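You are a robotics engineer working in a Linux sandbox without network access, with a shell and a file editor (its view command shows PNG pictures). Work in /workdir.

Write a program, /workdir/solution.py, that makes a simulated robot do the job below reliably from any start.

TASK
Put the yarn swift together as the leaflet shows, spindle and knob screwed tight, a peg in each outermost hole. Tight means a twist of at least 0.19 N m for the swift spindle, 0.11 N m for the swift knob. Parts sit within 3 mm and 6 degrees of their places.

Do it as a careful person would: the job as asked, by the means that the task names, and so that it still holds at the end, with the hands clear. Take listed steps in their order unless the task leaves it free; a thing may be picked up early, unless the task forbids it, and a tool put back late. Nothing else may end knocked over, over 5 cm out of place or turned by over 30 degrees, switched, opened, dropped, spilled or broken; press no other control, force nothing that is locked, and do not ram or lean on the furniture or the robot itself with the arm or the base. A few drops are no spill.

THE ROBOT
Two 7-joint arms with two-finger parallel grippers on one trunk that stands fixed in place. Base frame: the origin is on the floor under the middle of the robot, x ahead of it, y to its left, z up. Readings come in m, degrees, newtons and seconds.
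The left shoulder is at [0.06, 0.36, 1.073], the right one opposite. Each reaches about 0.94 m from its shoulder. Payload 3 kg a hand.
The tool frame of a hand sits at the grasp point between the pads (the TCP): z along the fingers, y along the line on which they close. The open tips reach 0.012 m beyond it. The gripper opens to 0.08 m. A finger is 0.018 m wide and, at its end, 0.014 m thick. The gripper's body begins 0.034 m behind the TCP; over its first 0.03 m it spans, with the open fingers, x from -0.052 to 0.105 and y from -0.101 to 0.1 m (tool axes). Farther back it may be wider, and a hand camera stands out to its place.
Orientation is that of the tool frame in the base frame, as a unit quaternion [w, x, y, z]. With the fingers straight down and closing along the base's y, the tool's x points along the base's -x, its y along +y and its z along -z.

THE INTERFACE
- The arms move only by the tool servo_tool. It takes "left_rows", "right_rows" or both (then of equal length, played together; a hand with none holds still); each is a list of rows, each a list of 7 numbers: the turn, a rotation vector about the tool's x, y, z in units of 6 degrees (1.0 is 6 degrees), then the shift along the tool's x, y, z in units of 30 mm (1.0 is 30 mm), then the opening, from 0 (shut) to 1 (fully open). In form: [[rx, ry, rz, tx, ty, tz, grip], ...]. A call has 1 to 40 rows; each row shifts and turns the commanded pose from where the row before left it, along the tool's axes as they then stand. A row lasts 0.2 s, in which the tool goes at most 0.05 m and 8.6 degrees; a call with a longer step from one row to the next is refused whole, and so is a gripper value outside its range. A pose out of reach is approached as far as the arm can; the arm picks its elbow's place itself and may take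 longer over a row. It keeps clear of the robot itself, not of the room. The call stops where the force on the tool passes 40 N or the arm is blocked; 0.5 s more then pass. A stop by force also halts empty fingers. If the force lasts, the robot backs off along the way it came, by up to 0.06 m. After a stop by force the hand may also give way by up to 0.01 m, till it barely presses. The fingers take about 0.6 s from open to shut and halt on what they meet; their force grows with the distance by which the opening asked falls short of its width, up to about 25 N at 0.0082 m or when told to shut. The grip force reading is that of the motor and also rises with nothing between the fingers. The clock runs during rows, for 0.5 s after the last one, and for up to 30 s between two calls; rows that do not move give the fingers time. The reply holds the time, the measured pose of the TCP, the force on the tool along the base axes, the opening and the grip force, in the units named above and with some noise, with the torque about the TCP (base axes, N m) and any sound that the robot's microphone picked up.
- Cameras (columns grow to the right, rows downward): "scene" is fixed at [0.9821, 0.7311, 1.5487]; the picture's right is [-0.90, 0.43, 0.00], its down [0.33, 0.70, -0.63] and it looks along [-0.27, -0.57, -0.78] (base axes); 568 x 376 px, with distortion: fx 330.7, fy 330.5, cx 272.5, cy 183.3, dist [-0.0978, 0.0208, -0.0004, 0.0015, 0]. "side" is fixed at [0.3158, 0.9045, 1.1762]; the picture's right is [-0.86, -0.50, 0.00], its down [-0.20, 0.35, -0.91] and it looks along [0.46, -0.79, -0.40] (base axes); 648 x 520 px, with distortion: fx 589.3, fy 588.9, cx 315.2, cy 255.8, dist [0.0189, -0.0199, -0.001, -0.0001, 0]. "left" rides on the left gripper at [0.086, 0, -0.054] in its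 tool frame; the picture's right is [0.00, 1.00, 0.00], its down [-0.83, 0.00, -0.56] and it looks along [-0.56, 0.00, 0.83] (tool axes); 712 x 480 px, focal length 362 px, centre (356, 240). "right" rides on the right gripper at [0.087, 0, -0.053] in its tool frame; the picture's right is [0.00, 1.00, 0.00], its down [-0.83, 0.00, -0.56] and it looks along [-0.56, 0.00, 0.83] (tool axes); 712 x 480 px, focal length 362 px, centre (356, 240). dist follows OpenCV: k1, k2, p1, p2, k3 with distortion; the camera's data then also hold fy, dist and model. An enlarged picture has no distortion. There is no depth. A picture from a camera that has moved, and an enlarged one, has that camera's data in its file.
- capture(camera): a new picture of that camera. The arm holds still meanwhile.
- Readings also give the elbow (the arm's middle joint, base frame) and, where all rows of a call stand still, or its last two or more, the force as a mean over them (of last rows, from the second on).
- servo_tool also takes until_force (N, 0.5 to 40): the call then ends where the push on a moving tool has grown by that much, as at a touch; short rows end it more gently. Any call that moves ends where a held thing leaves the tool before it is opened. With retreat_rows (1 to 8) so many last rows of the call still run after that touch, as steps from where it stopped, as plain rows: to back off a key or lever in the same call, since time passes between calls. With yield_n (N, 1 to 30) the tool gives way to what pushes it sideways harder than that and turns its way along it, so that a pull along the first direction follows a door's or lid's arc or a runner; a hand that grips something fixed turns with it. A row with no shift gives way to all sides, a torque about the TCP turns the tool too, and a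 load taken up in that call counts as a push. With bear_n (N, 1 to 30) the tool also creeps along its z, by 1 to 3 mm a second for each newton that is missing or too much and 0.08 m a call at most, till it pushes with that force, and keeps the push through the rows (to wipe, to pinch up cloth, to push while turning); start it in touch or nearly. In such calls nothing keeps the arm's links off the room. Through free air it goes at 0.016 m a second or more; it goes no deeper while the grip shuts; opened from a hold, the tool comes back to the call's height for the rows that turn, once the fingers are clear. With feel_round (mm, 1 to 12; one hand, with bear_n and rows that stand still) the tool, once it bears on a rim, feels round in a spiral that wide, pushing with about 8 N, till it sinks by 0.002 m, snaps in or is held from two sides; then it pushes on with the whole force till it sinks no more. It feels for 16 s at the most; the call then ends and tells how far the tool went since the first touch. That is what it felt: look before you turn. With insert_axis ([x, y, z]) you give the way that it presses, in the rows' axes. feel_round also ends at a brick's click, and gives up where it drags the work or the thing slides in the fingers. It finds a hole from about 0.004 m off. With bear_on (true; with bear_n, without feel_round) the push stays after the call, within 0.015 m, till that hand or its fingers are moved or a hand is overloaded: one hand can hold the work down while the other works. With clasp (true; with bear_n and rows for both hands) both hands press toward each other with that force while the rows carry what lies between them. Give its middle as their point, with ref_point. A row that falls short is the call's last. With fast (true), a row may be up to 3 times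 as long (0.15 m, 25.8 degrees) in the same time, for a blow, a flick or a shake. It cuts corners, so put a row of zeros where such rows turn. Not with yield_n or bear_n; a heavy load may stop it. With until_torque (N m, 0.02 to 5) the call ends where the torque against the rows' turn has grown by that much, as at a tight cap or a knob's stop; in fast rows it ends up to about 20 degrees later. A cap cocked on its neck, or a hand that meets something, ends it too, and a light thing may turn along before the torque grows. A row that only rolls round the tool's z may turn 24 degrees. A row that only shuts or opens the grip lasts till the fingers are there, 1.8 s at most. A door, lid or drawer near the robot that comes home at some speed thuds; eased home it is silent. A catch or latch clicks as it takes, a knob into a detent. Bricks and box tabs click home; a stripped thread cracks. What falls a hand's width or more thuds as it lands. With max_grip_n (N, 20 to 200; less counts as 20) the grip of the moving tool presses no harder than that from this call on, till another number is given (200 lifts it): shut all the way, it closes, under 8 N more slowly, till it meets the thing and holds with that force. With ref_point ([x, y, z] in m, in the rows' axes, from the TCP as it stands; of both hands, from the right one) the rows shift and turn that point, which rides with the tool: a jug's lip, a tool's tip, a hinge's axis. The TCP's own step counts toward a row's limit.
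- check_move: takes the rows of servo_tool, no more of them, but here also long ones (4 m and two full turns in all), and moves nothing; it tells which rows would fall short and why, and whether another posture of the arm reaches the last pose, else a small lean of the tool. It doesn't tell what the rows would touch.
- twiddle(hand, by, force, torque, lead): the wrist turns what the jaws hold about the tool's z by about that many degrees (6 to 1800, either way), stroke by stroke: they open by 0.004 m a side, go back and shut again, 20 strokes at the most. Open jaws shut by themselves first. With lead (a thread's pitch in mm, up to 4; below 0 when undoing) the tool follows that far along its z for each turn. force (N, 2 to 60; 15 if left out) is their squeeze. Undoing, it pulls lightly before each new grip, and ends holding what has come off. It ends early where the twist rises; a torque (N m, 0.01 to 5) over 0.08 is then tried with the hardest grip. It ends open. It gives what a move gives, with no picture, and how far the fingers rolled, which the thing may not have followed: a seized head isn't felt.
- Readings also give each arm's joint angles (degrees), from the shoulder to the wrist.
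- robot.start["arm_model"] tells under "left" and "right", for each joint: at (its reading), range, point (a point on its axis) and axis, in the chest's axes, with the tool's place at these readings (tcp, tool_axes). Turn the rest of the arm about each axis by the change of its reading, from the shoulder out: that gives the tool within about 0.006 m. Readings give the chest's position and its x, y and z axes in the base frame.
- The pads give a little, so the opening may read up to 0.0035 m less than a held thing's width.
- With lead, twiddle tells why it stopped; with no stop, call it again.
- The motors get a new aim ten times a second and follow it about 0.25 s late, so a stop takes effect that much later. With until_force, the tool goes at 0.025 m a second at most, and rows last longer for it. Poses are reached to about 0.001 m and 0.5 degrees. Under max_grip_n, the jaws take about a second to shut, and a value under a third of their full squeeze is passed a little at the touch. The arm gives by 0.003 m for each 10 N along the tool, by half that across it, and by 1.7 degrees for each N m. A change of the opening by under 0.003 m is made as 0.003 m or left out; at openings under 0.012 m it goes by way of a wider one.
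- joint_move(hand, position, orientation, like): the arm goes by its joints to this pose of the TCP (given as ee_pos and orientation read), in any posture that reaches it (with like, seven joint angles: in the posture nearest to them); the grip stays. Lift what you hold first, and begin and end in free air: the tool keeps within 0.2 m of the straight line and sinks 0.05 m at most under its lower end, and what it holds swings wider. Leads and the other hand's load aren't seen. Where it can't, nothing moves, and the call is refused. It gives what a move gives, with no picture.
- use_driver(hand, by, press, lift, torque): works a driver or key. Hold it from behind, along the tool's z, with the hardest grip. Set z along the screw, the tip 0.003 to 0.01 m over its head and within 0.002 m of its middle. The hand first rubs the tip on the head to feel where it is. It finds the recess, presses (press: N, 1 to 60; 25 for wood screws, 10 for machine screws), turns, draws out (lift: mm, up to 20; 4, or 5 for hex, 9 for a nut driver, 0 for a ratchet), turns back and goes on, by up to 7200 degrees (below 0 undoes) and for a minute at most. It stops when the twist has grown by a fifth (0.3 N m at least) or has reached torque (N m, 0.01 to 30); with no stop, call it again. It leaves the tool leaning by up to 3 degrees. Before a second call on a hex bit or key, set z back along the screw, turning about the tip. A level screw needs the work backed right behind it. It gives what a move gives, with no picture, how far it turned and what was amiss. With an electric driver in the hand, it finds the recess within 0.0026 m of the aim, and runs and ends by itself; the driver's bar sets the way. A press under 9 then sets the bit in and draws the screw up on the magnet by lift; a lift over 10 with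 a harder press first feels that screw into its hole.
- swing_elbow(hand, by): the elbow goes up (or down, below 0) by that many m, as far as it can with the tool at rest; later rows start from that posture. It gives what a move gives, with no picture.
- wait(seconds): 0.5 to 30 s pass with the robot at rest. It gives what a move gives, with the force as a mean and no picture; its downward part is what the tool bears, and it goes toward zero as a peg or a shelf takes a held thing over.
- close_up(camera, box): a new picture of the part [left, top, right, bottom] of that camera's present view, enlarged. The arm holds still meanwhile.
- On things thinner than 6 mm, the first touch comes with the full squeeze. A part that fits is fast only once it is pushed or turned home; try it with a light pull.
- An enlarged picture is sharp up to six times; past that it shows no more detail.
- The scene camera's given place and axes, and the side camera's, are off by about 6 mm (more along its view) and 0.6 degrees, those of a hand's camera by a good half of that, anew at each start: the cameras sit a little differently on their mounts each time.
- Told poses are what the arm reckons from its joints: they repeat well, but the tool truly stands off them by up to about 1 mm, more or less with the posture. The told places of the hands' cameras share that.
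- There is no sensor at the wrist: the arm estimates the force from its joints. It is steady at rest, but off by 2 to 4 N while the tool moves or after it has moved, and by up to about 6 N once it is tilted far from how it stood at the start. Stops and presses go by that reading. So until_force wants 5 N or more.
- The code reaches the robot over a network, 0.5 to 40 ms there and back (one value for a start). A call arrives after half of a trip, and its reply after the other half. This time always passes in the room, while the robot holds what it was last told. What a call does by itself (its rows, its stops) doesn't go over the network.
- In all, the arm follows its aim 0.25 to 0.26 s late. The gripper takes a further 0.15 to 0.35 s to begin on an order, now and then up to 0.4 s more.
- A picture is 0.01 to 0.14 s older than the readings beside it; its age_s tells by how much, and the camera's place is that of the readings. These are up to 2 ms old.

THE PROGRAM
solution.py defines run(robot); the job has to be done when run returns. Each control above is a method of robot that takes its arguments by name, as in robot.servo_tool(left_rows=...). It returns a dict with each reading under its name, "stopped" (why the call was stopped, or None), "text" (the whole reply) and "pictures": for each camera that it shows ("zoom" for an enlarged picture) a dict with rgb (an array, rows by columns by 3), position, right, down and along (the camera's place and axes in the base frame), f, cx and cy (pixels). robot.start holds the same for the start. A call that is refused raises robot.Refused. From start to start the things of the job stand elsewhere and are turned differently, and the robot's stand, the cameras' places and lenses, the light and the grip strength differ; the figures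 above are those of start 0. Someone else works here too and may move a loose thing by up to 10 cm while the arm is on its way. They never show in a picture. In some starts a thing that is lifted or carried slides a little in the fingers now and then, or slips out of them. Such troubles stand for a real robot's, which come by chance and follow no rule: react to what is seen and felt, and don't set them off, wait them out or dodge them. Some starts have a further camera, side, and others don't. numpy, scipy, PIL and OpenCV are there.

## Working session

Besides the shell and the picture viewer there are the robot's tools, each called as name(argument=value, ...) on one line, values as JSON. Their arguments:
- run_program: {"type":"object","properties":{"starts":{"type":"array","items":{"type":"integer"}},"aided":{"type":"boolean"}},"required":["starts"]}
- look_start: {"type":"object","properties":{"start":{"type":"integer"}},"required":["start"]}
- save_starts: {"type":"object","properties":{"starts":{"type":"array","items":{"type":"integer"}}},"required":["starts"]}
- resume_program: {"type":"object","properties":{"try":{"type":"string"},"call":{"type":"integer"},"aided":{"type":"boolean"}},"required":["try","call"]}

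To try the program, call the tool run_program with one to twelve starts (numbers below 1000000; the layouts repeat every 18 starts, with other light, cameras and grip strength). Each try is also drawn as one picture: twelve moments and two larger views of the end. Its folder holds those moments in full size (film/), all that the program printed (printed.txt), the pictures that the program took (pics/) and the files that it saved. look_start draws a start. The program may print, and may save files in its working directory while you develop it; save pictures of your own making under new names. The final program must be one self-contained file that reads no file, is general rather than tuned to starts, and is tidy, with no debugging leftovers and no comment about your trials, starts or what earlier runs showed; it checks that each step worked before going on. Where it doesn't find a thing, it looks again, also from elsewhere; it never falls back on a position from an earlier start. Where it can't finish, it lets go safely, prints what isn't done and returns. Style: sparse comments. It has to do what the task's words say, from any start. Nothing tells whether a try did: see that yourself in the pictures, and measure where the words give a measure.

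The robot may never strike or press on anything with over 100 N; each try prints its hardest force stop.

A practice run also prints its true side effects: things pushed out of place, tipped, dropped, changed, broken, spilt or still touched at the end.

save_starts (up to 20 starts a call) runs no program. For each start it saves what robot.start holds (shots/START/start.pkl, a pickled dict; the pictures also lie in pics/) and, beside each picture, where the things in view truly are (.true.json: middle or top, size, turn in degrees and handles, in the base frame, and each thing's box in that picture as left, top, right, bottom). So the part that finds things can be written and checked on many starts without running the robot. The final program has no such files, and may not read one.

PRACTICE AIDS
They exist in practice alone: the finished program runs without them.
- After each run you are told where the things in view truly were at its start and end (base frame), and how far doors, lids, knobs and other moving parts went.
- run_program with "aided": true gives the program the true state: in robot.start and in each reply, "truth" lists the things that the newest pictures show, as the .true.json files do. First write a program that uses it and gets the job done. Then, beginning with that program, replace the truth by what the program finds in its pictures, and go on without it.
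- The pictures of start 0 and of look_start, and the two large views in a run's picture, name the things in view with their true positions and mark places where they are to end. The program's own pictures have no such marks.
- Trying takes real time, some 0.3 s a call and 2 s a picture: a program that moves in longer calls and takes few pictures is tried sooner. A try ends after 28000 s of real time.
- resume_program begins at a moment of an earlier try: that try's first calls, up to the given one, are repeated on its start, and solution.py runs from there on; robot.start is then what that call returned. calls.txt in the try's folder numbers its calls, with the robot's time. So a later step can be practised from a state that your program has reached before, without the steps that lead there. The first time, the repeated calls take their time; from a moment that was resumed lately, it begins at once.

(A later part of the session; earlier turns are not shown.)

```bash
cd /workdir; cat dev/src/b_see.py dev/src/b_see2.py
```

```text
# ---------------------------------------------------------------- fitting shapes to pictures

def camera_pose(picture):
    R = Rotation.from_matrix(np.column_stack([picture[k] for k in ('right', 'down', 'along')]))
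    return pose(R.as_matrix(), picture['position'])


class View:
    def __init__(self, picture, arm):
        self.arm, self.opening = arm, arm.opening
        self.rgb = cv2.GaussianBlur(np.asarray(picture['rgb'], np.float32), (0, 0), 0.6)
        self.told = camera_pose(picture)
        self.tool = self.told @ inv(arm.mount)
        self.f, self.centre = picture['f'], np.array([picture['cx'], picture['cy']]) - 0.5
        self.size = np.array(self.rgb.shape[1::-1])
        self.fix, self.maps, self.tints = np.eye(4), None, None

    @property
    def T(self):
        return self.fix @ self.told @ self.arm.lens

    def project(self, points):
        q = carry(inv(self.T), points)
        return self.centre + self.f * q[..., :2] / np.maximum(q[..., 2:], 1e-3), q[..., 2]

    def slopes(self, points):
        """How the pixels of these points go with their places: n x 2 x 3."""
        q = carry(inv(self.T), points)
        R = self.T[:3, :3].T
        return (R[:2] - q[:, :2, None] / q[:, 2:, None] * R[2]) * (self.f / q[:, 2:, None])

    def ground(self, pixels, z):
        ray = np.column_stack([(np.atleast_2d(pixels) - self.centre) / self.f, np.ones(len(np.atleast_2d(pixels)))])
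        ray = ray @ self.T[:3, :3].T
        return self.T[:3, 3] + ray * ((z - self.T[2, 3]) / np.minimum(ray[:, 2:], -1e-3))

    def sample(self, image, pixels):
        pixels = pixels.astype(np.float32)
        if not pixels.size:
            return np.zeros(pixels.shape[:-1] + image.shape[2:], np.float32)
        return cv2.remap(image, pixels[..., 0], pixels[..., 1], cv2.INTER_LINEAR, borderMode=cv2.BORDER_REPLICATE)

    def open_to(self, points, parts, own=()):
        """Which points are in the picture and behind neither the hand nor any of the parts."""
        pixels, depth = self.project(points)
        seen = (depth > 0.02) & ((pixels > 3) & (pixels < self.size - 4)).all(1)
        covers = [(Shape(fingers(self.opening + MM)), self.fix @ self.tool, MM)] * all(p.kind != 'pads' for p in own)
        covers += [(p.shape, p.T, -0.2 * MM) for p in {*parts, *own} if p.T is not None]
        for shape, T, skin in covers:
            back, at = inv(T), np.flatnonzero(seen)
            seen[at] = ~shape.hides(carry(back, points[at]), carry(back, self.T[:3, 3]), skin)
        return seen

    def edges(self, group, others):
        """Points about 3 px apart on the group's visible edges, and the edges' normals in the picture."""
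        found = [p.shape.edges(carry(inv(p.T), self.T[:3, 3])) for p in group]
        points = np.vstack([carry(p.T, e[0]) for p, e in zip(group, found)])
        steps = np.vstack([e[1] @ p.T[:3, :3].T for p, e in zip(group, found)])
        along = self.project(points + steps)[0] - self.project(points)[0]
        keep = np.diff(np.cumsum(np.minimum(norm(along, axis=1) / 3, 1)) // 1, prepend=0) > 0
        keep[keep] = self.open_to(points[keep], others, group)
        return points[keep], unit(along[keep])[:, ::-1] * [1, -1]

    def free_of(self, parts):
        """A mask of the pixels that neither the fingers nor the parts cover."""
        mask = np.ones(self.size[::-1], np.uint8)
        for T, half in placed(fingers(self.opening), self.fix @ self.tool) + bulk(parts):
            pixels, depth = self.project(carry(T, SIGNS * (half + 2 * MM)))
            if depth.min() > 0.01:
                cv2.fillConvexPoly(mask, cv2.convexHull(pixels.astype(np.int32)), 0)
        return mask

    def tint(self, name):
        """Which pixels have this colour, judged against the colour of the board."""
        if self.tints is None:
            log = np.log((cv2.GaussianBlur(self.rgb, (0, 0), 0.8) + 6) / (self.arm.white + 6))
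            light, warm, yellow = log.mean(2), log[..., 0] - log[..., 1], log[..., 1] - log[..., 2]
            red, brass = (warm - 0.6 * yellow > 0.42) & (warm > 0.33), (yellow - warm > 0.42) & (warm > -0.1)
            walnut = ((warm - 0.75 * yellow > 0.075) & (light < -0.17) | (light < -1) & (warm > 0)) & ~red & ~brass
            beech = (warm + 0.12 * light > 0.045) & (light > -0.8) & ~walnut & ~red & ~brass
            self.tints = {'red': red, 'brass': brass, 'walnut': walnut, 'beech': beech, 'teal': warm < -0.5}
        return self.tints[name].astype(np.float32)

    def edge_maps(self):
        """How much each pixel looks like a sharp edge, for eight directions."""
        if self.maps is None:
            gx, gy = (cv2.Sobel(self.rgb, cv2.CV_32F, *d, scale=1 / 8) for d in ((1, 0), (0, 1)))
            light = cv2.GaussianBlur(self.rgb.mean(2), (0, 0), 3) + 25
            self.maps = []
            for a in np.arange(8) * np.pi / 8:
                g = contrast(gx * np.float32(np.cos(a)) + gy * np.float32(np.sin(a))) / light
                g = g * g / (g * g + 0.035 ** 2)
                self.maps.append(cv2.GaussianBlur(g, (0, 0), 0.8) - cv2.GaussianBlur(g, (0, 0), 5) * 0.7)
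            self.maps = np.array(self.maps)
        return self.maps

    def offsets(self, points, normals, reach):
        """For each point, how far along its normal the picture's edge lies, and how clear that is."""
        s = np.arange(-reach - 2, reach + 2.01, 0.5)
        line_ = self.project(points)[0][:, None] + s[:, None] * normals[:, None]
        side = (normals[:, ::-1] * [1, -1])[:, None]
        colour = sum(self.sample(self.rgb, line_ + k * side) for k in (-1.2, 0, 1.2)) / 3
        g = contrast(colour[:, 4:] - colour[:, :-4]) / 2
        s, rows = s[2:-2], np.arange(len(points))
        g /= colour.mean((1, 2))[:, None] + 25
        peak = (g[:, 1:-1] >= g[:, :-2]) & (g[:, 1:-1] > g[:, 2:])
        clear = g[:, 1:-1] / (g[:, 1:-1] + 0.04)
        i = np.argmax(peak * clear * np.exp(-(s[1:-1] / reach) ** 2), axis=1)
        a, b, c = g[rows, i], g[rows, i + 1], g[rows, i + 2]
        offset = s[i + 1] + 0.25 * np.clip((a - c) / np.minimum(a - 2 * b + c, -1e-9), -2, 2)
        return offset, peak[rows, i] * b ** 2 / (b ** 2 + 0.025 ** 2)


def contrast(change):
    """Size of a change of colour; a change of hue counts for more than one of brightness."""
    grey = change.mean(-1)
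    return np.sqrt(grey ** 2 + 3 * ((change - grey[..., None]) ** 2).mean(-1))


class Body:
    """Parts that move as one in a fit, free by sigma (mm and degrees) along and about a frame's axes."""

    def __init__(self, parts, sigma, frame=None):
        self.parts = parts
        self.frame = shift(*parts[0].p) if frame is None else frame
        self.sigma = np.r_[np.array(sigma[:3]) * MM, np.radians(sigma[3:])] + 1e-7
        self.first, self.xi = [p.T for p in parts], np.zeros(6)

    def move(self, step):
        self.xi = self.xi + step
        for part, T in zip(self.parts, self.first):
            part.T = self.frame @ twist(self.xi) @ inv(self.frame) @ T

    def levers(self, points):
        return levers(self.frame @ shift(*self.xi[:3]), points)


def levers(frame, points):
    """How points go with a small shift and turn in the frame's axes: n x 3 x 6."""
    axes = frame[:3, :3].T
    turns = np.cross(axes[None], (points - frame[:3, 3])[:, None])
    return np.concatenate([np.broadcast_to(axes, turns.shape), turns], 1).transpose(0, 2, 1)


def search(body, views, others, reach):
    """Tries shifts and turns up to reach (mm and degrees) and keeps the one that fits the edges best."""
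    reach = np.r_[np.array(reach[:3]) * MM, np.radians(reach[3:])]
    sets = []
    for view in views:
        points, normals = view.edges(body.parts, others)
        pick = slice(None, None, 1 + len(points) // 350)
        points, normals = points[pick], normals[pick]
        if len(points):
            bins = np.round(np.arctan2(normals[:, 1], normals[:, 0]) * 8 / np.pi).astype(int) % 8
            sets.append((view, view.project(points)[0], view.slopes(points) @ body.levers(points), bins))
    if not sets:
        return 0.0
    rate = np.sqrt(np.mean(np.vstack([(s[2] ** 2).sum(1) for s in sets]), axis=0))
    pitch = 1.6
    while np.prod(2 * np.ceil(reach * rate / pitch) + 1) > 30000:
        pitch *= 1.1
    grid = [np.linspace(-r, r, 2 * int(np.ceil(r * k / pitch)) + 1) for r, k in zip(reach, rate)]
    trials = np.stack(np.meshgrid(*grid, indexing='ij'), -1).reshape(-1, 6).astype(np.float32)
    score = np.zeros(len(trials))
    for view, pixels, slope, bins in sets:
        maps = view.edge_maps()
        for i in range(0, len(trials), 3000):
            u, v = (np.clip(trials[i:i + 3000] @ slope[:, k].T.astype(np.float32) + (pixels[:, k] + 0.5).astype(np.float32),
                            0, view.size[k] - 1).astype(np.int32) for k in (0, 1))
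            score[i:i + 3000] += maps[bins, v, u].sum(1)
    score *= 1 - 0.04 * ((trials / (reach + 1e-9)) ** 2).sum(1)
    body.move(trials[np.argmax(score)])
    return score.max() / (10 + sum(len(s[1]) for s in sets))


def fit(body, views, others, reaches=(4, 3, 2)):
    """Settles the body on the edges in the views. Returns its edge points and how well each found an edge."""
    prior = body.sigma ** -2.0
    for reach in reaches:
        found = []
        for view in views:
            points, normals = view.edges(body.parts, others)
            if len(points):
                slope = (normals[:, None] @ view.slopes(points) @ body.levers(points))[:, 0]
                found.append((points, slope, *view.offsets(points, normals, reach)))
        if not found:
            return np.zeros((0, 3)), np.zeros(0)
        points, J, gaps, clear = (np.concatenate(column) for column in zip(*found))
        step = np.zeros(6)
        for scale in np.geomspace(reach, reach / 3.5, 6):
            weight = clear / (1 + ((gaps - J @ step) / scale) ** 2) ** 2 / 4
            step = np.linalg.solve((J.T * weight) @ J + np.diag(prior), J.T @ (weight * gaps) - prior * body.xi)
        body.move(step)
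    return points, clear * (np.abs(gaps - J @ step) < 1.3)


def refine(body, views, others):
    """Fits the body to the whole picture and then to its enlargements as well."""
    found = fit(body, views[:1], others)
    return fit(body, views, others, (6, 4, 3)) if len(views) > 1 else found


def best_fit(parts, views, others, sigma, *reaches):
    """Fits the parts where they are, and again after a search within each reach, which must do clearly better."""
    origin, best = [part.T for part in parts], (-1.0,)
    for k, reach in enumerate([None, *reaches]):
        if k < 2 or best[0] < 0.8:
            put(parts, origin)
            if reach:
                search(Body(parts, (9,) * 6), views[:1], others, reach)
            hits = refine(Body(parts, sigma), views, others)[1]
            if share(hits, 40) > best[0] + 0.04:
                best = share(hits, 40), [part.T for part in parts], hits
                origin = best[1] if reach else origin
    put(parts, best[1])
    return best[2]


def share(hits, fewest=12):
    return hits.sum() / max(len(hits), fewest)


def agreement(part, points, hits):
    """How well a part's edges were found. A bar must match crosswise too, or it could lie anywhere along its line."""
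    if part.kind not in BARS:
        return share(hits)
    crosswise = np.abs(carry(inv(part.T), points)[:, 1]) < part.shape.corners[:, 1].max() - 2 * MM
    return min(share(hits, 40), share(hits[crosswise]) + 0.2)


def colour_share(part, views, others):
    name, core = COLOURS[part.kind]
    points, hits = carry(part.T, core), [np.zeros(0)]
    for view in views:
        seen = points[view.open_to(points, [p for p in others if p is not part])]
        if len(seen):
            hits.append(view.sample(view.tint(name), view.project(seen)[0][None])[0])
    return share(np.concatenate(hits), 2)


# ---------------------------------------------------------------- finding things

def top_map(views, image_of, middle, z, half, cell):
    """The mean of the views' images as seen from above on the plane z (rows go along y)."""
    ticks = np.arange(-half, half, cell)
    points = np.stack(np.broadcast_arrays(middle[0] + ticks, middle[1] + ticks[:, None], z), -1)
    total = weight = 0
    for view in views:
        image, mask = image_of(view)
        pixels, depth = view.project(points)
        valid = view.sample(mask, pixels) * (depth > 0) * ((pixels > 0) & (pixels < view.size - 1)).all(-1)
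        total, weight = total + valid * view.sample(image, pixels), weight + valid
    return (total / np.maximum(weight, 1)).astype(np.float32)


def rectangles(image, middle, cell, size, rim, headings, count):
    """The places and headings where a rectangle stands out most from its rim."""
    n, inner = len(image), [2 * int(s / cell / 2) + 1 for s in size]
    outer, peaks = [k + 2 * round(rim / cell) for k in inner], []
    for angle in headings:
        M = cv2.getRotationMatrix2D((n / 2, n / 2), float(angle), 1)
        turned_ = cv2.warpAffine(image, M, (n, n))
        inside, whole = (cv2.boxFilter(turned_, -1, tuple(k), normalize=False, borderType=cv2.BORDER_CONSTANT)
                         for k in (inner, outer))
        score = inside / np.prod(inner) - 0.7 * (whole - inside) / (np.prod(outer) - np.prod(inner))
        for _ in range(count):
            _, best, _, (u, v) = cv2.minMaxLoc(score)
            peaks.append((best, middle[:2] + (cv2.invertAffineTransform(M) @ [u, v, 1] - n / 2) * cell, angle))
            cv2.rectangle(score, (u - inner[0] // 2, v - inner[1] // 2), (u + inner[0] // 2, v + inner[1] // 2), -9, -1)
    kept = []
    for best, p, angle in sorted(peaks, key=lambda peak: -peak[0]):
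        beside = [np.abs(carry(inv(flat(*q, 0, a)), np.r_[p, 0]))[:2] > np.array(size) * 0.7 for _, q, a in kept]
        if all(d.any() or abs(wrap(angle - k[2], 180)) > 30 for d, k in zip(beside, kept)) and len(kept) < count:
            kept.append((best, p, angle))
    return kept


def find_board(views):
    def warmth(view):
        log = np.log(view.rgb + 6)
        bright = view.rgb[..., 1] > 0.6 * np.percentile(view.rgb[..., 1], 85)
        warm = log[..., 0] - log[..., 1]
        return np.clip(warm - np.percentile(warm[bright], 75) + 0.15, -0.12, 0.12) * bright, view.free_of([])
    middle = np.array([0.75, 0.1])
    image = top_map(views, warmth, middle, TOP, 0.7, 4 * MM)
    _, p, angle = rectangles(image, middle, 4 * MM, (0.39, 0.74), 0.02, np.arange(-20, 20.1, 1), 1)[0]
    return flat(*p, TOP, angle)


def anchor(view, parts, others):
    """Corrects the view's camera so that the parts, taken as one, fit its picture."""
    body = Body(parts, (8, 8, 8, 0.5, 0.5, 1), shift(*view.ground(view.centre, TOP)[0]))
    search(body, [view], others, (14, 14, 12, 0, 0, 0))
    score = share(fit(body, [view], others, (8, 6, 4, 3, 2))[1])
    view.fix = body.frame @ inv(twist(body.xi)) @ inv(body.frame) @ view.fix
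    body.move(-body.xi)
    return score


def calibrate(view):
    """Finds how the camera sits on its mount from the open finger pads, and returns how well they fit."""
    pads = Part('pads', view.tool)
    body = Body([pads], (5, 5, 5, 0.3, 0.3, 0.3), view.tool)
    search(body, [view], [], (11, 11, 13, 0, 0, 0))
    score = share(fit(body, [view], [], (4, 3, 2, 2))[1])
    if score > 0.7:
        view.arm.lens = inv(view.told) @ view.tool @ inv(pads.T) @ view.T
    return score


def pivot(part):
    """A frame at the part's thick place: upright, with x along it if it lies."""
    axis = part.T[:3, 0 if part.kind in BARS else 2]
    return flat(*carry(part.T, COLLAR * (part.kind == 'spindle')), np.degrees(np.arctan2(axis[1], axis[0])))


def rest_height(kind, R):
    return TOP - (SHAPES[kind].corners @ R[2, :3]).min()


def locate(part, views, others, reach=6):
    """Refits a loose part within reach (mm) of where it is thought to be, and returns how well it fits."""
    facets = 15 * (part.kind in ('knob', 'spindle'))
    if part.kind in BARS:
        search(Body([part], (9,) * 6, pivot(part)), views, others, (reach, reach, 0, 0, 0, reach / 2))
        level = lean(part.T) < 1 and part.p[2] < TOP + 0.014
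        sigma = (3, 3, 0.7, 0.1, 0.1, 2) if level else (3, 3, 1.5, 2, 1, 2)
        return agreement(part, *fit(Body([part], sigma, pivot(part)), views, others))
    lying = 45 < lean(part.T) < 135
    search(Body([part], (9,) * 6, pivot(part)), views, others, (reach, reach, 0, 0, reach * lying, 1.5 * reach * lying))
    if facets:
        search(Body([part], (9,) * 6, part.T), views, others, (0, 0, 0, 0, 0, facets))
    steady = 2 if part.kind == 'peg' else 8
    score = share(fit(Body([part], (3, 3, 2, 9, 9, 9) if lying else (3, 3, 2, steady, steady, facets), pivot(part)), views, others)[1])
    if lean(part.T) < 7 and part.kind in ('ring', 'knob'):
        part.T = flat(*part.p, heading(part.T))
        score = share(fit(Body([part], (2, 2, 1, 0.1, 0.1, facets)), views, others)[1])
    return score


def relocate(part, views, others):
    """Like locate; a bar that fits less than well is also tried further along its line."""
    start = part.T
    best = locate(part, views, others), part.T
    for slide in np.arange(-0.1, 0.101, 0.01) if part.kind in BARS and 0.2 < best[0] < 0.82 else ():
        part.T = start @ shift(slide)
        best = max(best, (locate(part, views, others) - 0.05, part.T), key=lambda b: b[0])
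    part.T = best[1]
    return best[0]


def recognise(part, views, others, reach):
    """Like locate, but the colour has to be right as well."""
    return locate(part, views, others, reach) * min(1, colour_share(part, views, others) / 0.4)


def overhang(board, points, weights=(1, 1)):
    return norm(np.maximum(np.abs(carry(inv(board.T), points)[..., :2]) - (0.195, 0.37), 0) * weights, axis=-1)


def stray(board, points):
    """How unlikely a place is for a part. Off the board, the floor or the leaflet can look like one."""
    return overhang(board, points, (4, 2))


def patches(kind, views, others, board, size, headings, count, level=0.0):
    """Places on and round the board where the kind's colour fills a rectangle of this size."""
    ticks, colour = np.arange(-0.55, 0.55, 2.5 * MM), COLOURS[kind][0]
    covers = [p for p in others if not level or p.kind not in COLOURS or COLOURS[p.kind][0] == colour]
    image = top_map(views, lambda v: (v.tint(colour), v.free_of(covers)), board.p, TOP + 0.013 + level, 0.55, 2.5 * MM)
    image *= np.clip(1 - stray(board, board.p + np.stack(np.broadcast_arrays(ticks, ticks[:, None], 0), -1)) / 0.25, 0, 1)
    return [(p, a) for strength, p, a in rectangles(image, board.p, 2.5 * MM, size, 0.015, headings, count) if strength > 0.12]


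LEVELS = (0, 0.005, 0.012, 0.022, 0.036, 0.054, 0.072)  # by how much other parts may prop a part up


def tips(level, half):
    """The tilts of a long part that is propped up: none, or with one of its ends down."""
    tip = np.degrees(np.arcsin(min(level / half, 0.6)))
    return (0, tip, -tip) if level else (0,)


def find_bar(kind, views, others, board, seats, level):
    """Scores and poses for a bar: on a seat, or where its colour is and its notch shows the right way up."""
    size = np.ptp(SHAPES[kind].corners, axis=0)
    for trial in [Part(kind, seat) for seat in seats]:
        yield recognise(trial, views, others, 8), trial.T
    spots = patches(kind, views, others, board, size[:2], np.arange(0, 180, 2), 4, level)
    for (p, angle), tip in itertools.product(spots, tips(level, size[0] / 2)):
        trials = [Part(k, flat(*p, TOP + size[2] / 2 + level, angle) @ turn(Y, tip)) for k in (kind, TWINS[kind])]
        if level:
            search(Body(trials[:1], (9,) * 6, trials[0].T), views, others, (0, 18, 9, 0, 3, 4))
            fit(Body(trials[:1], (1, 5, 5, 8, 4, 4), trials[0].T), views, others, (6, 4, 3))
        search(Body(trials[:1], (9,) * 6, trials[0].T), views, others, (45, 2, 0, 0, 0, 0) if level else (45, 18, 0, 0, 0, 2))
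        score, detail = recognise(trials[0], views, others, 4) - 2 * overhang(board, trials[0].p), []
        trials[1].T = trials[0].T
        for trial in trials:
            points, hits = fit(Body([trial], (0.1,) * 6), views, others, (2,))
            detail.append(share(hits[norm(points - trial.p, axis=1) < 0.8 * size[1]], 30))
        if detail[0] > detail[1]:
            yield score, trials[0].T


def stances(kind, level):
    """The ways in which a small part may rest, as rotations."""
    def around(tilts, step):
        return [turn(Z, a) @ turn(Y, tilt) for tilt in tilts for a in range(0, 360, step)]
    if kind in ('spindle', 'peg'):
        return around([(87 if kind == 'peg' else 102) + tip for tip in tips(level, 0.042)], 15)
    return [np.eye(4)] + around([28], 45) + (around([90], 20)[:9] if kind == 'ring' else around([90], 30) + [turn(X, 180)])


def find_small(kind, views, others, board, sockets, level):
    """Scores and poses for a small part: at a patch of its colour, or standing in one of the sockets."""
    guesses, side, poses = list(sockets), {'spindle': 0.018, 'peg': 0.014}.get(kind, 0.03), stances(kind, level)
    for spot, _ in patches(kind, views, others, board, (side, side), [0], 4, level):
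        sunk = [overhang(board, np.r_[spot, TOP]) > 0.01 or not level and 0 < lean(R) < 45 for R in poses]
        heights = [rest_height(kind, poses[0] if level else R) + level - (TOP - TABLE) * low for R, low in zip(poses, sunk)]
        trials = [Part(kind, flat(*(spot - carry(R, COLOURS[kind][1].mean(0))[:2]), z) @ R) for R, z in zip(poses, heights)]
        reach = (30 if kind == 'peg' else 9, 9, 6 * bool(level), 0, 0, 0)
        scores = [search(Body([t], (9,) * 6, pivot(t)), views, others, reach) for t in trials]
        guesses += [trials[k].T for k in {0, *np.argsort(scores)[-3:]}]
    for trial in [Part(kind, T) for T in guesses]:
        score = recognise(trial, views, others, 4) - stray(board, trial.p)
        yield score + 0.06 * (lean(trial.T) < 1 and score > 0.5), trial.T
```

```bash
cd /workdir; cat dev/wrap.py dev/lim.py dev/stress.py dev/off.py dev/t41.py dev/t42.py dev/t43.py dev/tr2.sh dev/ed.py; ls runs | tail -30
```

```text
# ======== development wrapper ========
import time as _time, pickle as _pickle, traceback as _tb, sys as _sys
np.set_printoptions(precision=1, suppress=True, linewidth=200)
_F = open('trace.txt', 'w')
def _log(*a): print(*a, file=_F, flush=True)
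_NAMES = {'cross foot': 'foot', 'swift spindle': 'spindle', 'spacer ring': 'ring', 'swift knob': 'knob', 'swift base': 'base', 'yarn peg': 'peg'}
class Logged:
    def __init__(s, robot):
        s.r, s.start, s.Refused, s.n, s.t, s.truth, s.npic = robot, robot.start, robot.Refused, 0, 0, [], 0
        s.rec = open('replies.pkl', 'wb'); _pickle.dump(robot.start, s.rec)
    def __getattr__(s, name):
        def call(**kw):
            r = getattr(s.r, name)(**kw); s.n += 1
            if r.get('truth'): s.truth = r['truth']
            slim = dict(r); slim['pictures'] = {k: {**p, 'rgb': cv2.imencode('.png', np.asarray(p['rgb'], np.uint8))[1]} for k, p in (r.get('pictures') or {}).items()}
            _pickle.dump((name, kw, slim), s.rec); s.rec.flush()
            o = f'   {s.n} {name[:7]}'; s.npic += len(slim['pictures'])
            for side in ('left', 'right'):
                if (side + '_rows' in kw or kw.get('hand') == side) and side + '_ee_pos' in r:
                    s.t = r['t']
                    o += f" {side[0].upper()}{len(kw.get(side + '_rows', []))} p{np.round(np.array(r[side + '_ee_pos']) * 1000, 1).tolist()} F{r[side + '_wrist_force']} M{r[side + '_moment']} w{r[side + '_grip_width'] * 1000:.1f}/{r[side + '_finger_force']} q{[round(v) for v in r[side + '_joint angles']]} t{r['t']}"
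            o += ' ' + ' '.join(f'{k}={v}' for k, v in kw.items() if not k.endswith('_rows'))
            tail = [l for l in r['text'].split('\n') if not l.startswith(('t:', 'left_', 'right_', 'chest')) and 'stops so far' not in l and 'joints allow' not in l]
            if name not in ('capture', 'close_up'): o += ' | ' + ' | '.join(tail)
            else: o += f' pic#{s.npic}'
            _log(o.replace(', ', ','))
            return r
        return call
_R = None
def _err(part):
    if part is None or part.T is None: return 'none'
    c = [np.array(t['centre']) for t in _R.truth if _NAMES.get(t['name'], t['name']) == part.kind]
    o = f'{part.kind}{part.p * 1000} h{heading(part.T):.1f} l{lean(part.T):.1f}'
    return o + (f' err{(part.p - min(c, key=lambda q: norm(q - part.p))) * 1000}' if c else '')
def _show(v):
    if isinstance(v, Part): return _err(v)
    if isinstance(v, Arm): return v.side + (f'<{_err(v.load)}>' if v.load else '')
    if isinstance(v, Move): return f"{v.arm.side} c{v.cost:.1f} grip{v.grip.T[:3, 3] * 1000} t{v.grip.tilt} roll{v.arm.angles(v.pick)[0]:.0f} seat={v.seat}"
    if isinstance(v, (float, np.floating)): return f'{v:.4g}'
    if isinstance(v, tuple): return '(' + ' '.join(map(_show, v)) + ')'
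    if isinstance(v, Scene): return _err(v.base) + (f' spin{v.spin():.1f}' if v.base.T is not None else '')
    if isinstance(v, (str, int, bool)): return str(v)
    return ''
def _trace(owner, name, enter=False, extra=None):
    f = getattr(owner, name) if owner else globals()[name]
    def g(*a, **k):
        t0 = _time.process_time()
        if enter: _log(f'>> {name} [{_R.n} t{_R.t}]', *map(_show, a))
        try: r = f(*a, **k)
        except Trouble as e:
            _log(f'!! {name}: {e}'); raise
        if not enter: _log(f'== {name}', *map(_show, a), '->', _show(r), extra(*a) if extra else '', f'cpu{_time.process_time() - t0:.1f}')
        return r
    if owner: setattr(owner, name, g)
    else: globals()[name] = g
for _n in ('survey', 'step', 'fetch', 'lay_down', 'put_back', 'hand_over', 'mate', 'screw', 'tighten', 'shove', 'rake', 'make_room', 'finish', 'let_go', 'park'):
    if hasattr(Job, _n): _trace(Job, _n, True)
for _n in ('route', 'gauge', 'hindrance', 'twist_on'): _trace(Job, _n)
for _n in ('refit', 'find'): _trace(Scene, _n)
_trace(Scene, 'refit_load', extra=lambda s, a, v: f'held{(a.held @ a.grasp.T)[:3, 3] * 1000}{Rotation.from_matrix((a.held @ a.grasp.T)[:3, :3]).as_rotvec(degrees=True)}')
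_trace(None, 'calibrate')
def _in_survey():
    f = _sys._getframe(1)
    while f:
        if f.f_code.co_name in ('find_bar', 'find_small', 'find'): return True
        f = f.f_back
    return False
_locate = locate
def locate(part, views, others, reach=6):
    r = _locate(part, views, others, reach)
    if not _in_survey(): _log('== locate', _err(part), f'{r:.2f}')
    return r
_S = open('snaps.pkl', 'wb'); _J = []
_vinit = View.__init__
def _vi(s, picture, arm):
    _vinit(s, picture, arm); s.no = _R.n
View.__init__ = _vi
_jinit = Job.__init__
def _ji(s, robot):
    _J.append(s); _jinit(s, robot)
Job.__init__ = _ji
def _snap(name, views, part=None, arm=None):
    sc = _J[0].scene; allp = [sc.board, sc.rack, *sc.stand, *sc.rotor, *sc.loose]
    _pickle.dump(dict(name=name, n=_R.n, truth=_R.truth, views=[(v.no, v.arm.side, v.arm.lens, v.arm.white, v.arm.mount, v.opening, v.fix) for v in views],
        parts=[(p.kind, p.T) for p in allp], ns=len(sc.stand), nr=len(sc.rotor), part=allp.index(part) if part in allp else None,
        arm=arm and (arm.side, arm.T, arm.held, arm.grasp and dict(arm.grasp.__dict__))), _S); _S.flush()
def _snapper(owner, name, pick):
    f = getattr(owner, name) if owner else globals()[name]
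    def g(*a, **k):
        if not _in_survey(): _snap(name, *pick(*a))
        return f(*a, **k)
    if owner: setattr(owner, name, g)
    else: globals()[name] = g
_snapper(Scene, 'refit_load', lambda s, a, v, *r: (v, a.load, a))
_snapper(Scene, 'refit', lambda s, v, *r: (v,))
_snapper(Scene, 'take_in', lambda s, v, *r: (v,))
_snapper(None, 'locate', lambda p, v, *r: (v, p))
_run = run
def run(robot):
    global _R
    _R = Logged(robot); t0 = _time.time()
    try: _run(_R)
    except Exception:
        _log(_tb.format_exc()); print(_tb.format_exc()[-900:])
    print(f'calls {_R.n} pics {_R.npic} sim {_R.t} real {_time.time() - t0:.0f} cpu {_time.process_time():.0f}')
_nt=[0]; _sv=Job.survey
def _survey(s):
    _nt[0]+=1
    if _nt[0]>10: raise RuntimeError('stop: too many troubles')
    return _sv(s)
Job.survey=_survey
import random as _random
_rng = _random.Random(); _doomed = {}; _seen = set()
_fetch = Job.fetch
def _f(s, part, *a):
    if not _seen: _rng.seed(int(abs(s.scene.base.p[0] * 1e7)))
    m = _fetch(s, part, *a)
    if id(part) not in _seen and _rng.random() < 0.7: _doomed[m.arm] = 1
    _seen.add(id(part))
    return m
Job.fetch = _f
_play = Arm.play
def _p(s, rows, **o):
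    if s.load and _doomed.pop(s, 0):
        k = _rng.randrange(min(len(rows), 17 if _rng.random() < 0.7 else 40))
        rows = [list(r) for r in rows[:k + 4]] + [s.row() for _ in range(8)]
        for r in rows[k:k + 3]: r[6] = min(1, (s.grasp.width + 0.02) / 0.08)
        _log(f'## drop {s.load.kind} at row {k}'); print('DROP', s.load.kind, k)
    return _play(s, rows, **o)
Arm.play = _p
_nt=[0]; _sv=Job.survey
def _survey(s):
    _nt[0]+=1
    if _nt[0]>24: raise RuntimeError('stop: too many troubles')
    return _sv(s)
Job.survey=_survey
import glob,json,pickle,sys,os
for f in sorted(glob.glob('/workdir/dev/src/[a-y]_*.py')): exec(compile(open(f).read(),f,'exec'))
np.set_printoptions(precision=3,suppress=True,linewidth=170)
NAMES={'cross foot':'foot','swift spindle':'spindle','spacer ring':'ring','lower arm':'lower arm','upper arm':'upper arm','swift knob':'knob','swift base':'base','yarn peg':'peg','swift board':'board'}
class FakeArm:
    def __init__(s,side): s.side=side; s.lens=np.eye(4); s.mount=MOUNT[side]; s.white=np.ones(3); s.T=np.eye(4); s.opening=0.08
def mount(pic,tool): return inv(tool)@pose(np.column_stack([pic[k] for k in('right','down','along')]),pic['position'])
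def tool_of(r,side):
    q=r[side+'_orientation']; return pose(Rotation.from_quat([*q[1:],q[0]]).as_matrix(),r[side+'_ee_pos'])
_s=pickle.load(open('/workdir/shots/0/start.pkl','rb'))
MOUNT={k:mount(_s['pictures'][k],tool_of(_s,k)) for k in('left','right')}
def load_view(path,arm,opening=0.08):
    pic=json.load(open(path[:-4]+'.json')); pic['rgb']=cv2.imread(path)[...,::-1]
    arm.T=pose(np.column_stack([pic[k] for k in('right','down','along')]),pic['position'])@inv(MOUNT[arm.side]); arm.opening=opening
    return View(pic,arm)
def true_parts(s):
    T={}
    for f in glob.glob(f'/workdir/shots/{s%18}/pics/*.true.json'):
        for t in json.load(open(f))['things']:
            if t['name'] in NAMES: T[(t['name'],tuple(t['centre']))]=t
    out=[]
    for (n,c),t in sorted(T.items()):
        k=NAMES[n]
        if k=='board': continue
        if k=='base': out+=[Part('board',flat(c[0],c[1],TOP)),Part('rack',flat(c[0],c[1]-0.33,TOP))]
        out.append(Part(k,flat(*c,t['yaw']))); out[-1].true=t
    return out
def draw(view,parts,others=(),scale=1,colour=(0,255,0)):
    im=np.ascontiguousarray(np.clip(view.rgb[...,::-1],0,255).astype(np.uint8)); im=cv2.resize(im,None,fx=scale,fy=scale,interpolation=cv2.INTER_CUBIC)
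    for p in parts:
        if p.T is None: continue
        P,n=view.edges([p],list(parts)+list(others))
        if not len(P): continue
        gap,st=view.offsets(P,n,2)
        for (u,v),g,s_ in zip((view.project(P)[0]+0.5)*scale-0.5,gap,st):
            cv2.circle(im,(int(u*16),int(v*16)),12,colour if abs(g)<1.3 and s_>0.4 else (255,0,255),-1,cv2.LINE_AA,4)
    return im

def load_all(path):
    out=[]; f=open(path,'rb')
    while True:
        try: out.append(pickle.load(f))
        except EOFError: return out
_RUNS={}
def snaps(run):
    if run not in _RUNS: _RUNS[run]=(load_all(f'/workdir/runs/{run}/replies.pkl'),load_all(f'/workdir/runs/{run}/snaps.pkl'))
    return _RUNS[run][1]
class Snap:
    def __init__(s,run,d):
        s.d=d; s.n=d['n']; s.name=d['name']; arms={k:FakeArm(k) for k in('left','right')}; s.views=[]
        for no,side,lens,white,mnt,opening,fix in d['views']:
            a=arms[side]; a.lens,a.white,a.mount,a.opening=lens,white,mnt,opening
            pic=dict(list(_RUNS[run][0][no][2]['pictures'].values())[0]); pic['rgb']=cv2.imdecode(pic['rgb'],1)
            s.views.append(View(pic,a)); s.views[-1].fix=fix
        s.scene=sc=Scene(tuple(arms.values())); P=[Part(k,T) for k,T in d['parts']]
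        sc.board,sc.rack,sc.base=P[:3]; sc.stand=P[2:2+d['ns']]; sc.rotor=P[2+d['ns']:2+d['ns']+d['nr']]; sc.loose=P[2+d['ns']+d['nr']:]
        s.part=P[d['part']] if d['part'] is not None else None
        if d['arm']:
            side,T,held,g=d['arm']; s.arm=a=arms[side]; a.T,a.held,a.load=T,held,s.part; a.grasp=Grip(1,0,0,0); a.grasp.__dict__.update(g)
    def err(s,part):
        c=[np.array(t['centre']) for t in s.d['truth'] if NAMES.get(t['name'],t['name'])==part.kind]
        return (part.p-min(c,key=lambda q:norm(q-part.p)))*1000 if c else np.full(3,np.nan)
def snap(run,n,name): return Snap(run,[d for d in snaps(run) if d['n']==n and d['name']==name][0])
exec(open('/workdir/dev/off.py').read())
import re
rows=[]
for run in sys.argv[1:]:
    ctx=''
    for l in open(f'/workdir/runs/{run}/trace.txt'):
        if l.startswith('>>'): ctx=' '.join(re.sub(r'\[.*?\]','',l).split()[1:3])[:28]
        m=re.match(r'   (\d+) \w+ ([LR])\d+ p\[(.*?)\].* q\[(.*?)\]',l)
        if m: rows.append((run,int(m[1]),m[2],ctx,eval(m[3]),eval(m[4]),'out of reach' in l))
    
Q=np.array([r[5] for r in rows])
for j in range(7): print(j+1,np.percentile(Q[:,j],[0,0.1,1,10,50,90,99,99.9,100]))
last=None
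for r in rows:
    q=r[5]
    if r[6] or q[5]<18 or abs(q[4])>85 or q[1]>85 or q[6]<-203 or q[6]>113:
        if (r[0],r[3])!=last: print(*r)
        last=(r[0],r[3])
import re,sys
for run in sys.argv[1:]:
    ctx=''; prev={}; hist={'L':[],'R':[]}
    for l in open(f'/workdir/runs/{run}/trace.txt'):
        if l.startswith('>>'): ctx=' '.join(re.sub(r'\[.*?\]','',l).split()[1:3])[:20]
        m=re.match(r'   (\d+) \w+ ([LR])(\d+) p\[(.*?)\].* q\[(.*?)\]',l)
        if m:
            q=eval(m[5]); p=[round(v) for v in eval(m[4])]; bad=abs(q[0])>90 or abs(q[2])>100
            cur=f'{m[1]}{m[2]}{m[3]} {ctx} {p} {q}'
            if bad!=prev.get(m[2],False): print(run,'FLIP' if bad else 'back',hist[m[2]][-1],' -> ',cur)
            prev[m[2]]=bad; hist[m[2]].append(cur)
exec(open('/workdir/dev/off.py').read())
import inspect,re
src=open('/workdir/dev/src/c_arm.py').read()
a=src.index('    def strain'); b=src.index('    def path')
body=src[a:b].replace('def strain','def solve').replace('        return strain\n        poses','        return None\n        poses').replace("np.inf)\n        return strain\n\n","np.inf)\n        return strain[near],np.degrees(q)\n\n")
exec('class Arm(Arm):\n'+body)
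class Rb: pass
def real_arms(run):
    r=Rb(); r.start=load_all(f'/workdir/runs/{run}/replies.pkl')[0]; return Arm(r,'left'),Arm(r,'right')
if __name__=='__main__':
    L,R=real_arms('030_start39'); p=np.array([0.765,0.171,0.773])
    for a in range(0,360,30):
        T=flat(*p,a)@COLLAR_GRIP.T
        out=L.solve(np.array([about(p,turn(Z,-k))@T for k in (0,22,45)]))
        print(a,'roll %.0f'%L.angles(T)[0],out and (out[0].round(1),out[1].round().tolist()))
    for arm,poses in ((L,[(0.62,0.6,1.03,0),(0.66,0.52,1.0,0),(0.59,0.33,1.06,0),(0.73,0.46,1.02,-90),(0.65,0.46,1.02,-90)]),(R,[(0.64,-0.5,1.03,0),(0.66,-0.48,1.0,0),(0.59,-0.03,1.06,0),(0.73,-0.19,1.02,90)])):
        for P in poses:
            for tilt in (0,10,20): print(arm.side,P,tilt,arm.solve(flat(*P)@turn(Y,tilt)@DOWN)[1].round())
# like tr.sh but drops locate lines inside surveys
sh /workdir/dev/tr.sh "$@" | awk '/^>> survey/{s=1} /^>> (step|finish|let_go)/{s=0} !(s && /^== locate/)'
def sub(p,*pairs):
    p='/workdir/dev/src/'+p; s=open(p).read()
    for a,b in pairs:
        assert s.count(a)==1,(p,a[:80],s.count(a))
        s=s.replace(a,b)
    open(p,'w').write(s)
def between(p,a,b=None):
    s=open('/workdir/dev/src/'+p).read(); i=s.index(a); return s[i:s.index(b,i)] if b else s[i:]
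025_start7
026_start2
027_start0
027_start11
027_start12
027_start16
027_start2
027_start7
028_start11
028_start19
028_start21
028_start22
028_start27
028_start7
029_start23
029_start24
029_start26
029_start28
029_start31
029_start32
029_start33
029_start35
030_start36
030_start37
030_start39
030_start40
030_start41
030_start44
030_start46
030_start49
```

```bash
cd /workdir; cp -r dev/src dev/src_030; export OMP_NUM_THREADS=1; python3 dev/t41.py 028_start11 028_start19 028_start21 028_start22 028_start27 028_start7 029_start23 029_start24 029_start26 029_start28 029_start31 029_start32 029_start33 029_start35 | cut -c1-170 | head -60; python3 dev/t43.py | head -14
```

```text
1 [-142. -140. -126.  -10.   24.   43.  163.  164.  164.]
2 [-96.    -94.    -86.     -5.     52.     63.     72.     78.493  83.   ]
3 [-141.   -137.   -113.93  -37.    -10.     42.    141.    147.    149.  ]
4 [ 39.     42.014  51.     62.     82.    105.    146.    146.    147.   ]
5 [-123.    -118.493  -84.     -48.      13.      42.      78.      90.      91.   ]
6 [ -1.   1.   9.  34.  51.  65.  86. 102. 105.]
7 [-197.    -194.    -176.    -146.      27.      74.      86.93   117.493  119.   ]
028_start11 19 R fetch foot (684.1, -76.3, 802.4) (23, 42, -3, 104, -80, 10, -81) False
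028_start11 76 L fetch spindle (602.8, -123.1, 812.7) (34, 46, 4, 98, -65, 12, -128) False
028_start11 236 L tighten spindle (756.8, 182.1, 799.1) (29, 48, -18, 96, 87, 33, 71) False
028_start11 710 L fetch peg (720.2, 2.0, 799.7) (63, 60, -37, 94, 21, 14, 36) False
028_start19 36 R fetch foot (685.3, -76.9, 802.1) (24, 42, -3, 104, -79, 10, -82) False
028_start19 205 L tighten spindle (759.6, 170.2, 799.9) (31, 49, -20, 95, 87, 34, 72) False
028_start19 663 L shove 12.27 (772.0, 231.1, 801.1) (161, -60, -141, 80, -42, 55, 119) False
028_start19 668 L shove 2.579 (773.8, 231.5, 854.2) (159, -56, -137, 80, -41, 60, 116) False
028_start21 36 R fetch foot (682.4, -78.2, 801.2) (24, 42, -4, 105, -80, 10, -81) False
028_start21 39 R let_go (682.1, -78.2, 800.9) (24, 42, -4, 105, -80, 10, -82) False
028_start22 19 R fetch foot (683.7, -77.0, 802.0) (24, 42, -3, 104, -80, 10, -81) False
028_start27 19 R fetch foot (684.2, -77.0, 802.4) (21, 42, 0, 104, -81, 12, -82) False
028_start27 274 L fetch ring (563.4, 319.2, 745.5) (18, 32, -10, 133, 19, 16, 51) False
028_start27 301 L fetch lower (677.3, 429.2, 775.0) (-31, 41, 21, 116, -39, 17, -157) False
028_start7 230 L fetch ring (552.7, 253.1, 799.6) (9, 22, 2, 139, -7, 14, -162) False
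028_start7 342 R fetch knob (690.5, 15.1, 776.8) (33, 50, -3, 94, -36, 17, 64) False
028_start7 347 R lay_down right<knob (603.9, 17.7, 788.2) (42, 40, -10, 111, -42, 12, 76) False
029_start23 36 R fetch foot (681.9, -78.9, 799.8) (27, 42, -7, 105, -77, 8, -83) False
029_start23 198 L tighten spindle (755.4, 165.5, 777.6) (31, 52, -22, 92, 86, 42, 66) False
029_start24 19 R fetch foot (685.2, -77.0, 801.2) (24, 42, -4, 104, -80, 9, -81) False
029_start24 199 L tighten spindle (756.4, 172.7, 770.2) (25, 51, -14, 93, 86, 33, 67) False
029_start24 235 L fetch ring (551.7, 329.8, 800.4) (22, 22, -15, 140, 20, 16, -192) False
029_start24 536 L shove (812.3, 154.6, 833.6) (163, -92, -91, 53, -91, 88, 21) True
029_start24 639 L shove 5.554 (813.0, 153.4, 839.4) (164, -94, -88, 53, -94, 90, 19) True
029_start24 648 L shove 4.938 (812.7, 153.9, 855.5) (163, -88, -95, 54, -86, 87, 20) False
029_start28 79 R fetch spindle (577.7, -166.9, 799.6) (7, 28, 12, 130, -17, 16, 10) False
029_start31 19 R fetch foot (685.1, -77.2, 800.3) (22, 42, -2, 104, -81, 10, -81) False
029_start31 253 L fetch ring (623.8, 233.2, 754.8) (-9, 38, 20, 122, 41, 16, -108) False
029_start31 337 L fetch knob (680.7, 7.0, 802.5) (33, 44, -4, 101, -36, 16, -117) False
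029_start31 345 L lay_down left<knob (602.7, -32.1, 787.1) (45, 42, -11, 109, -39, 12, -105) False
029_start31 667 L shove 11.67 (811.8, 156.0, 800.3) (164, -92, -97, 53, -88, 83, 10) False
029_start32 19 R fetch foot (683.8, -76.7, 803.3) (28, 42, -8, 105, -75, 8, -84) False
029_start33 26 L fetch foot (684.4, -25.4, 746.7) (30, 55, 0, 90, -73, 17, -83) False
029_start33 28 L mate left<foot (683.0, 272.1, 791.9) (4, 40, -3, 106, -123, 0, -54) False
029_start35 230 L tighten spindle (755.0, 171.5, 824.8) (32, 45, -21, 97, 86, 36, 71) False
0 roll 0 None
30 roll 30 None
60 roll 60 (array([0.1]), [[-2.0, 71.0, 15.0, 54.0, 21.0, 74.0, 57.0]])
90 roll 90 (array([0., 0.]), [[-7.0, 58.0, 20.0, 82.0, 31.0, 43.0, 71.0], [-3.0, 66.0, 16.0, 64.0, 23.0, 65.0, 61.0]])
120 roll 120 (array([0., 0., 0.]), [[-13.0, 57.0, 31.0, 96.0, 32.0, 13.0, 90.0], [-8.0, 57.0, 23.0, 86.0, 33.0, 35.0, 75.0], [-5.0, 63.0, 18.0, 70.0, 26.0, 58.0, 64.0]])
150 roll -210 (array([5.4, inf, 0. ]), [[-4.0, 55.0, 19.0, 103.0, -4.0, -11.0, -204.0], [-29.0, 69.0, 44.0, 96.0, -44.0, 7.0, -204.0], [-9.0, 56.0, 25.0, 90.0, 35.0, 28.0, 78.0]])
180 roll -180 (array([0.2, 0.6, inf]), [[34.0, 55.0, -20.0, 103.0, -2.0, -11.0, -151.0], [6.0, 54.0, 10.0, 103.0, -0.0, -14.0, -193.0], [-21.0, 62.0, 34.0, 99.0, -30.0, -1.0, -204.0]])
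210 roll -150 (array([0. , 0. , 0.5]), [[43.0, 57.0, -31.0, 96.0, -32.0, 12.0, -91.0], [41.0, 57.0, -29.0, 102.0, -8.0, -7.0, -133.0], [15.0, 53.0, -0.0, 103.0, 0.0, -14.0, -180.0]])
240 roll -120 (array([0., 0., 0.]), [[37.0, 58.0, -20.0, 82.0, -31.0, 43.0, -71.0], [41.0, 56.0, -27.0, 93.0, -35.0, 21.0, -83.0], [44.0, 58.0, -33.0, 101.0, -15.0, -2.0, -117.0]])
270 roll -90 (array([0.1, 0. , 0. ]), [[32.0, 71.0, -15.0, 54.0, -21.0, 74.0, -57.0], [36.0, 61.0, -19.0, 76.0, -28.0, 51.0, -67.0], [39.0, 56.0, -25.0, 90.0, -35.0, 28.0, -78.0]])
300 roll -60 (array([1.6, 0. ]), [[29.0, 78.0, -15.0, 39.0, -17.0, 85.0, -54.0], [35.0, 63.0, -18.0, 70.0, -26.0, 58.0, -64.0]])
330 roll -30 None
left (0.62, 0.6, 1.03, 0) 0 [[-23.  13.  -0. 108.   0.  59. -23.]]
left (0.62, 0.6, 1.03, 0) 10 [[-21.  18.  -1.  99.  -4.  72. -21.]]
```

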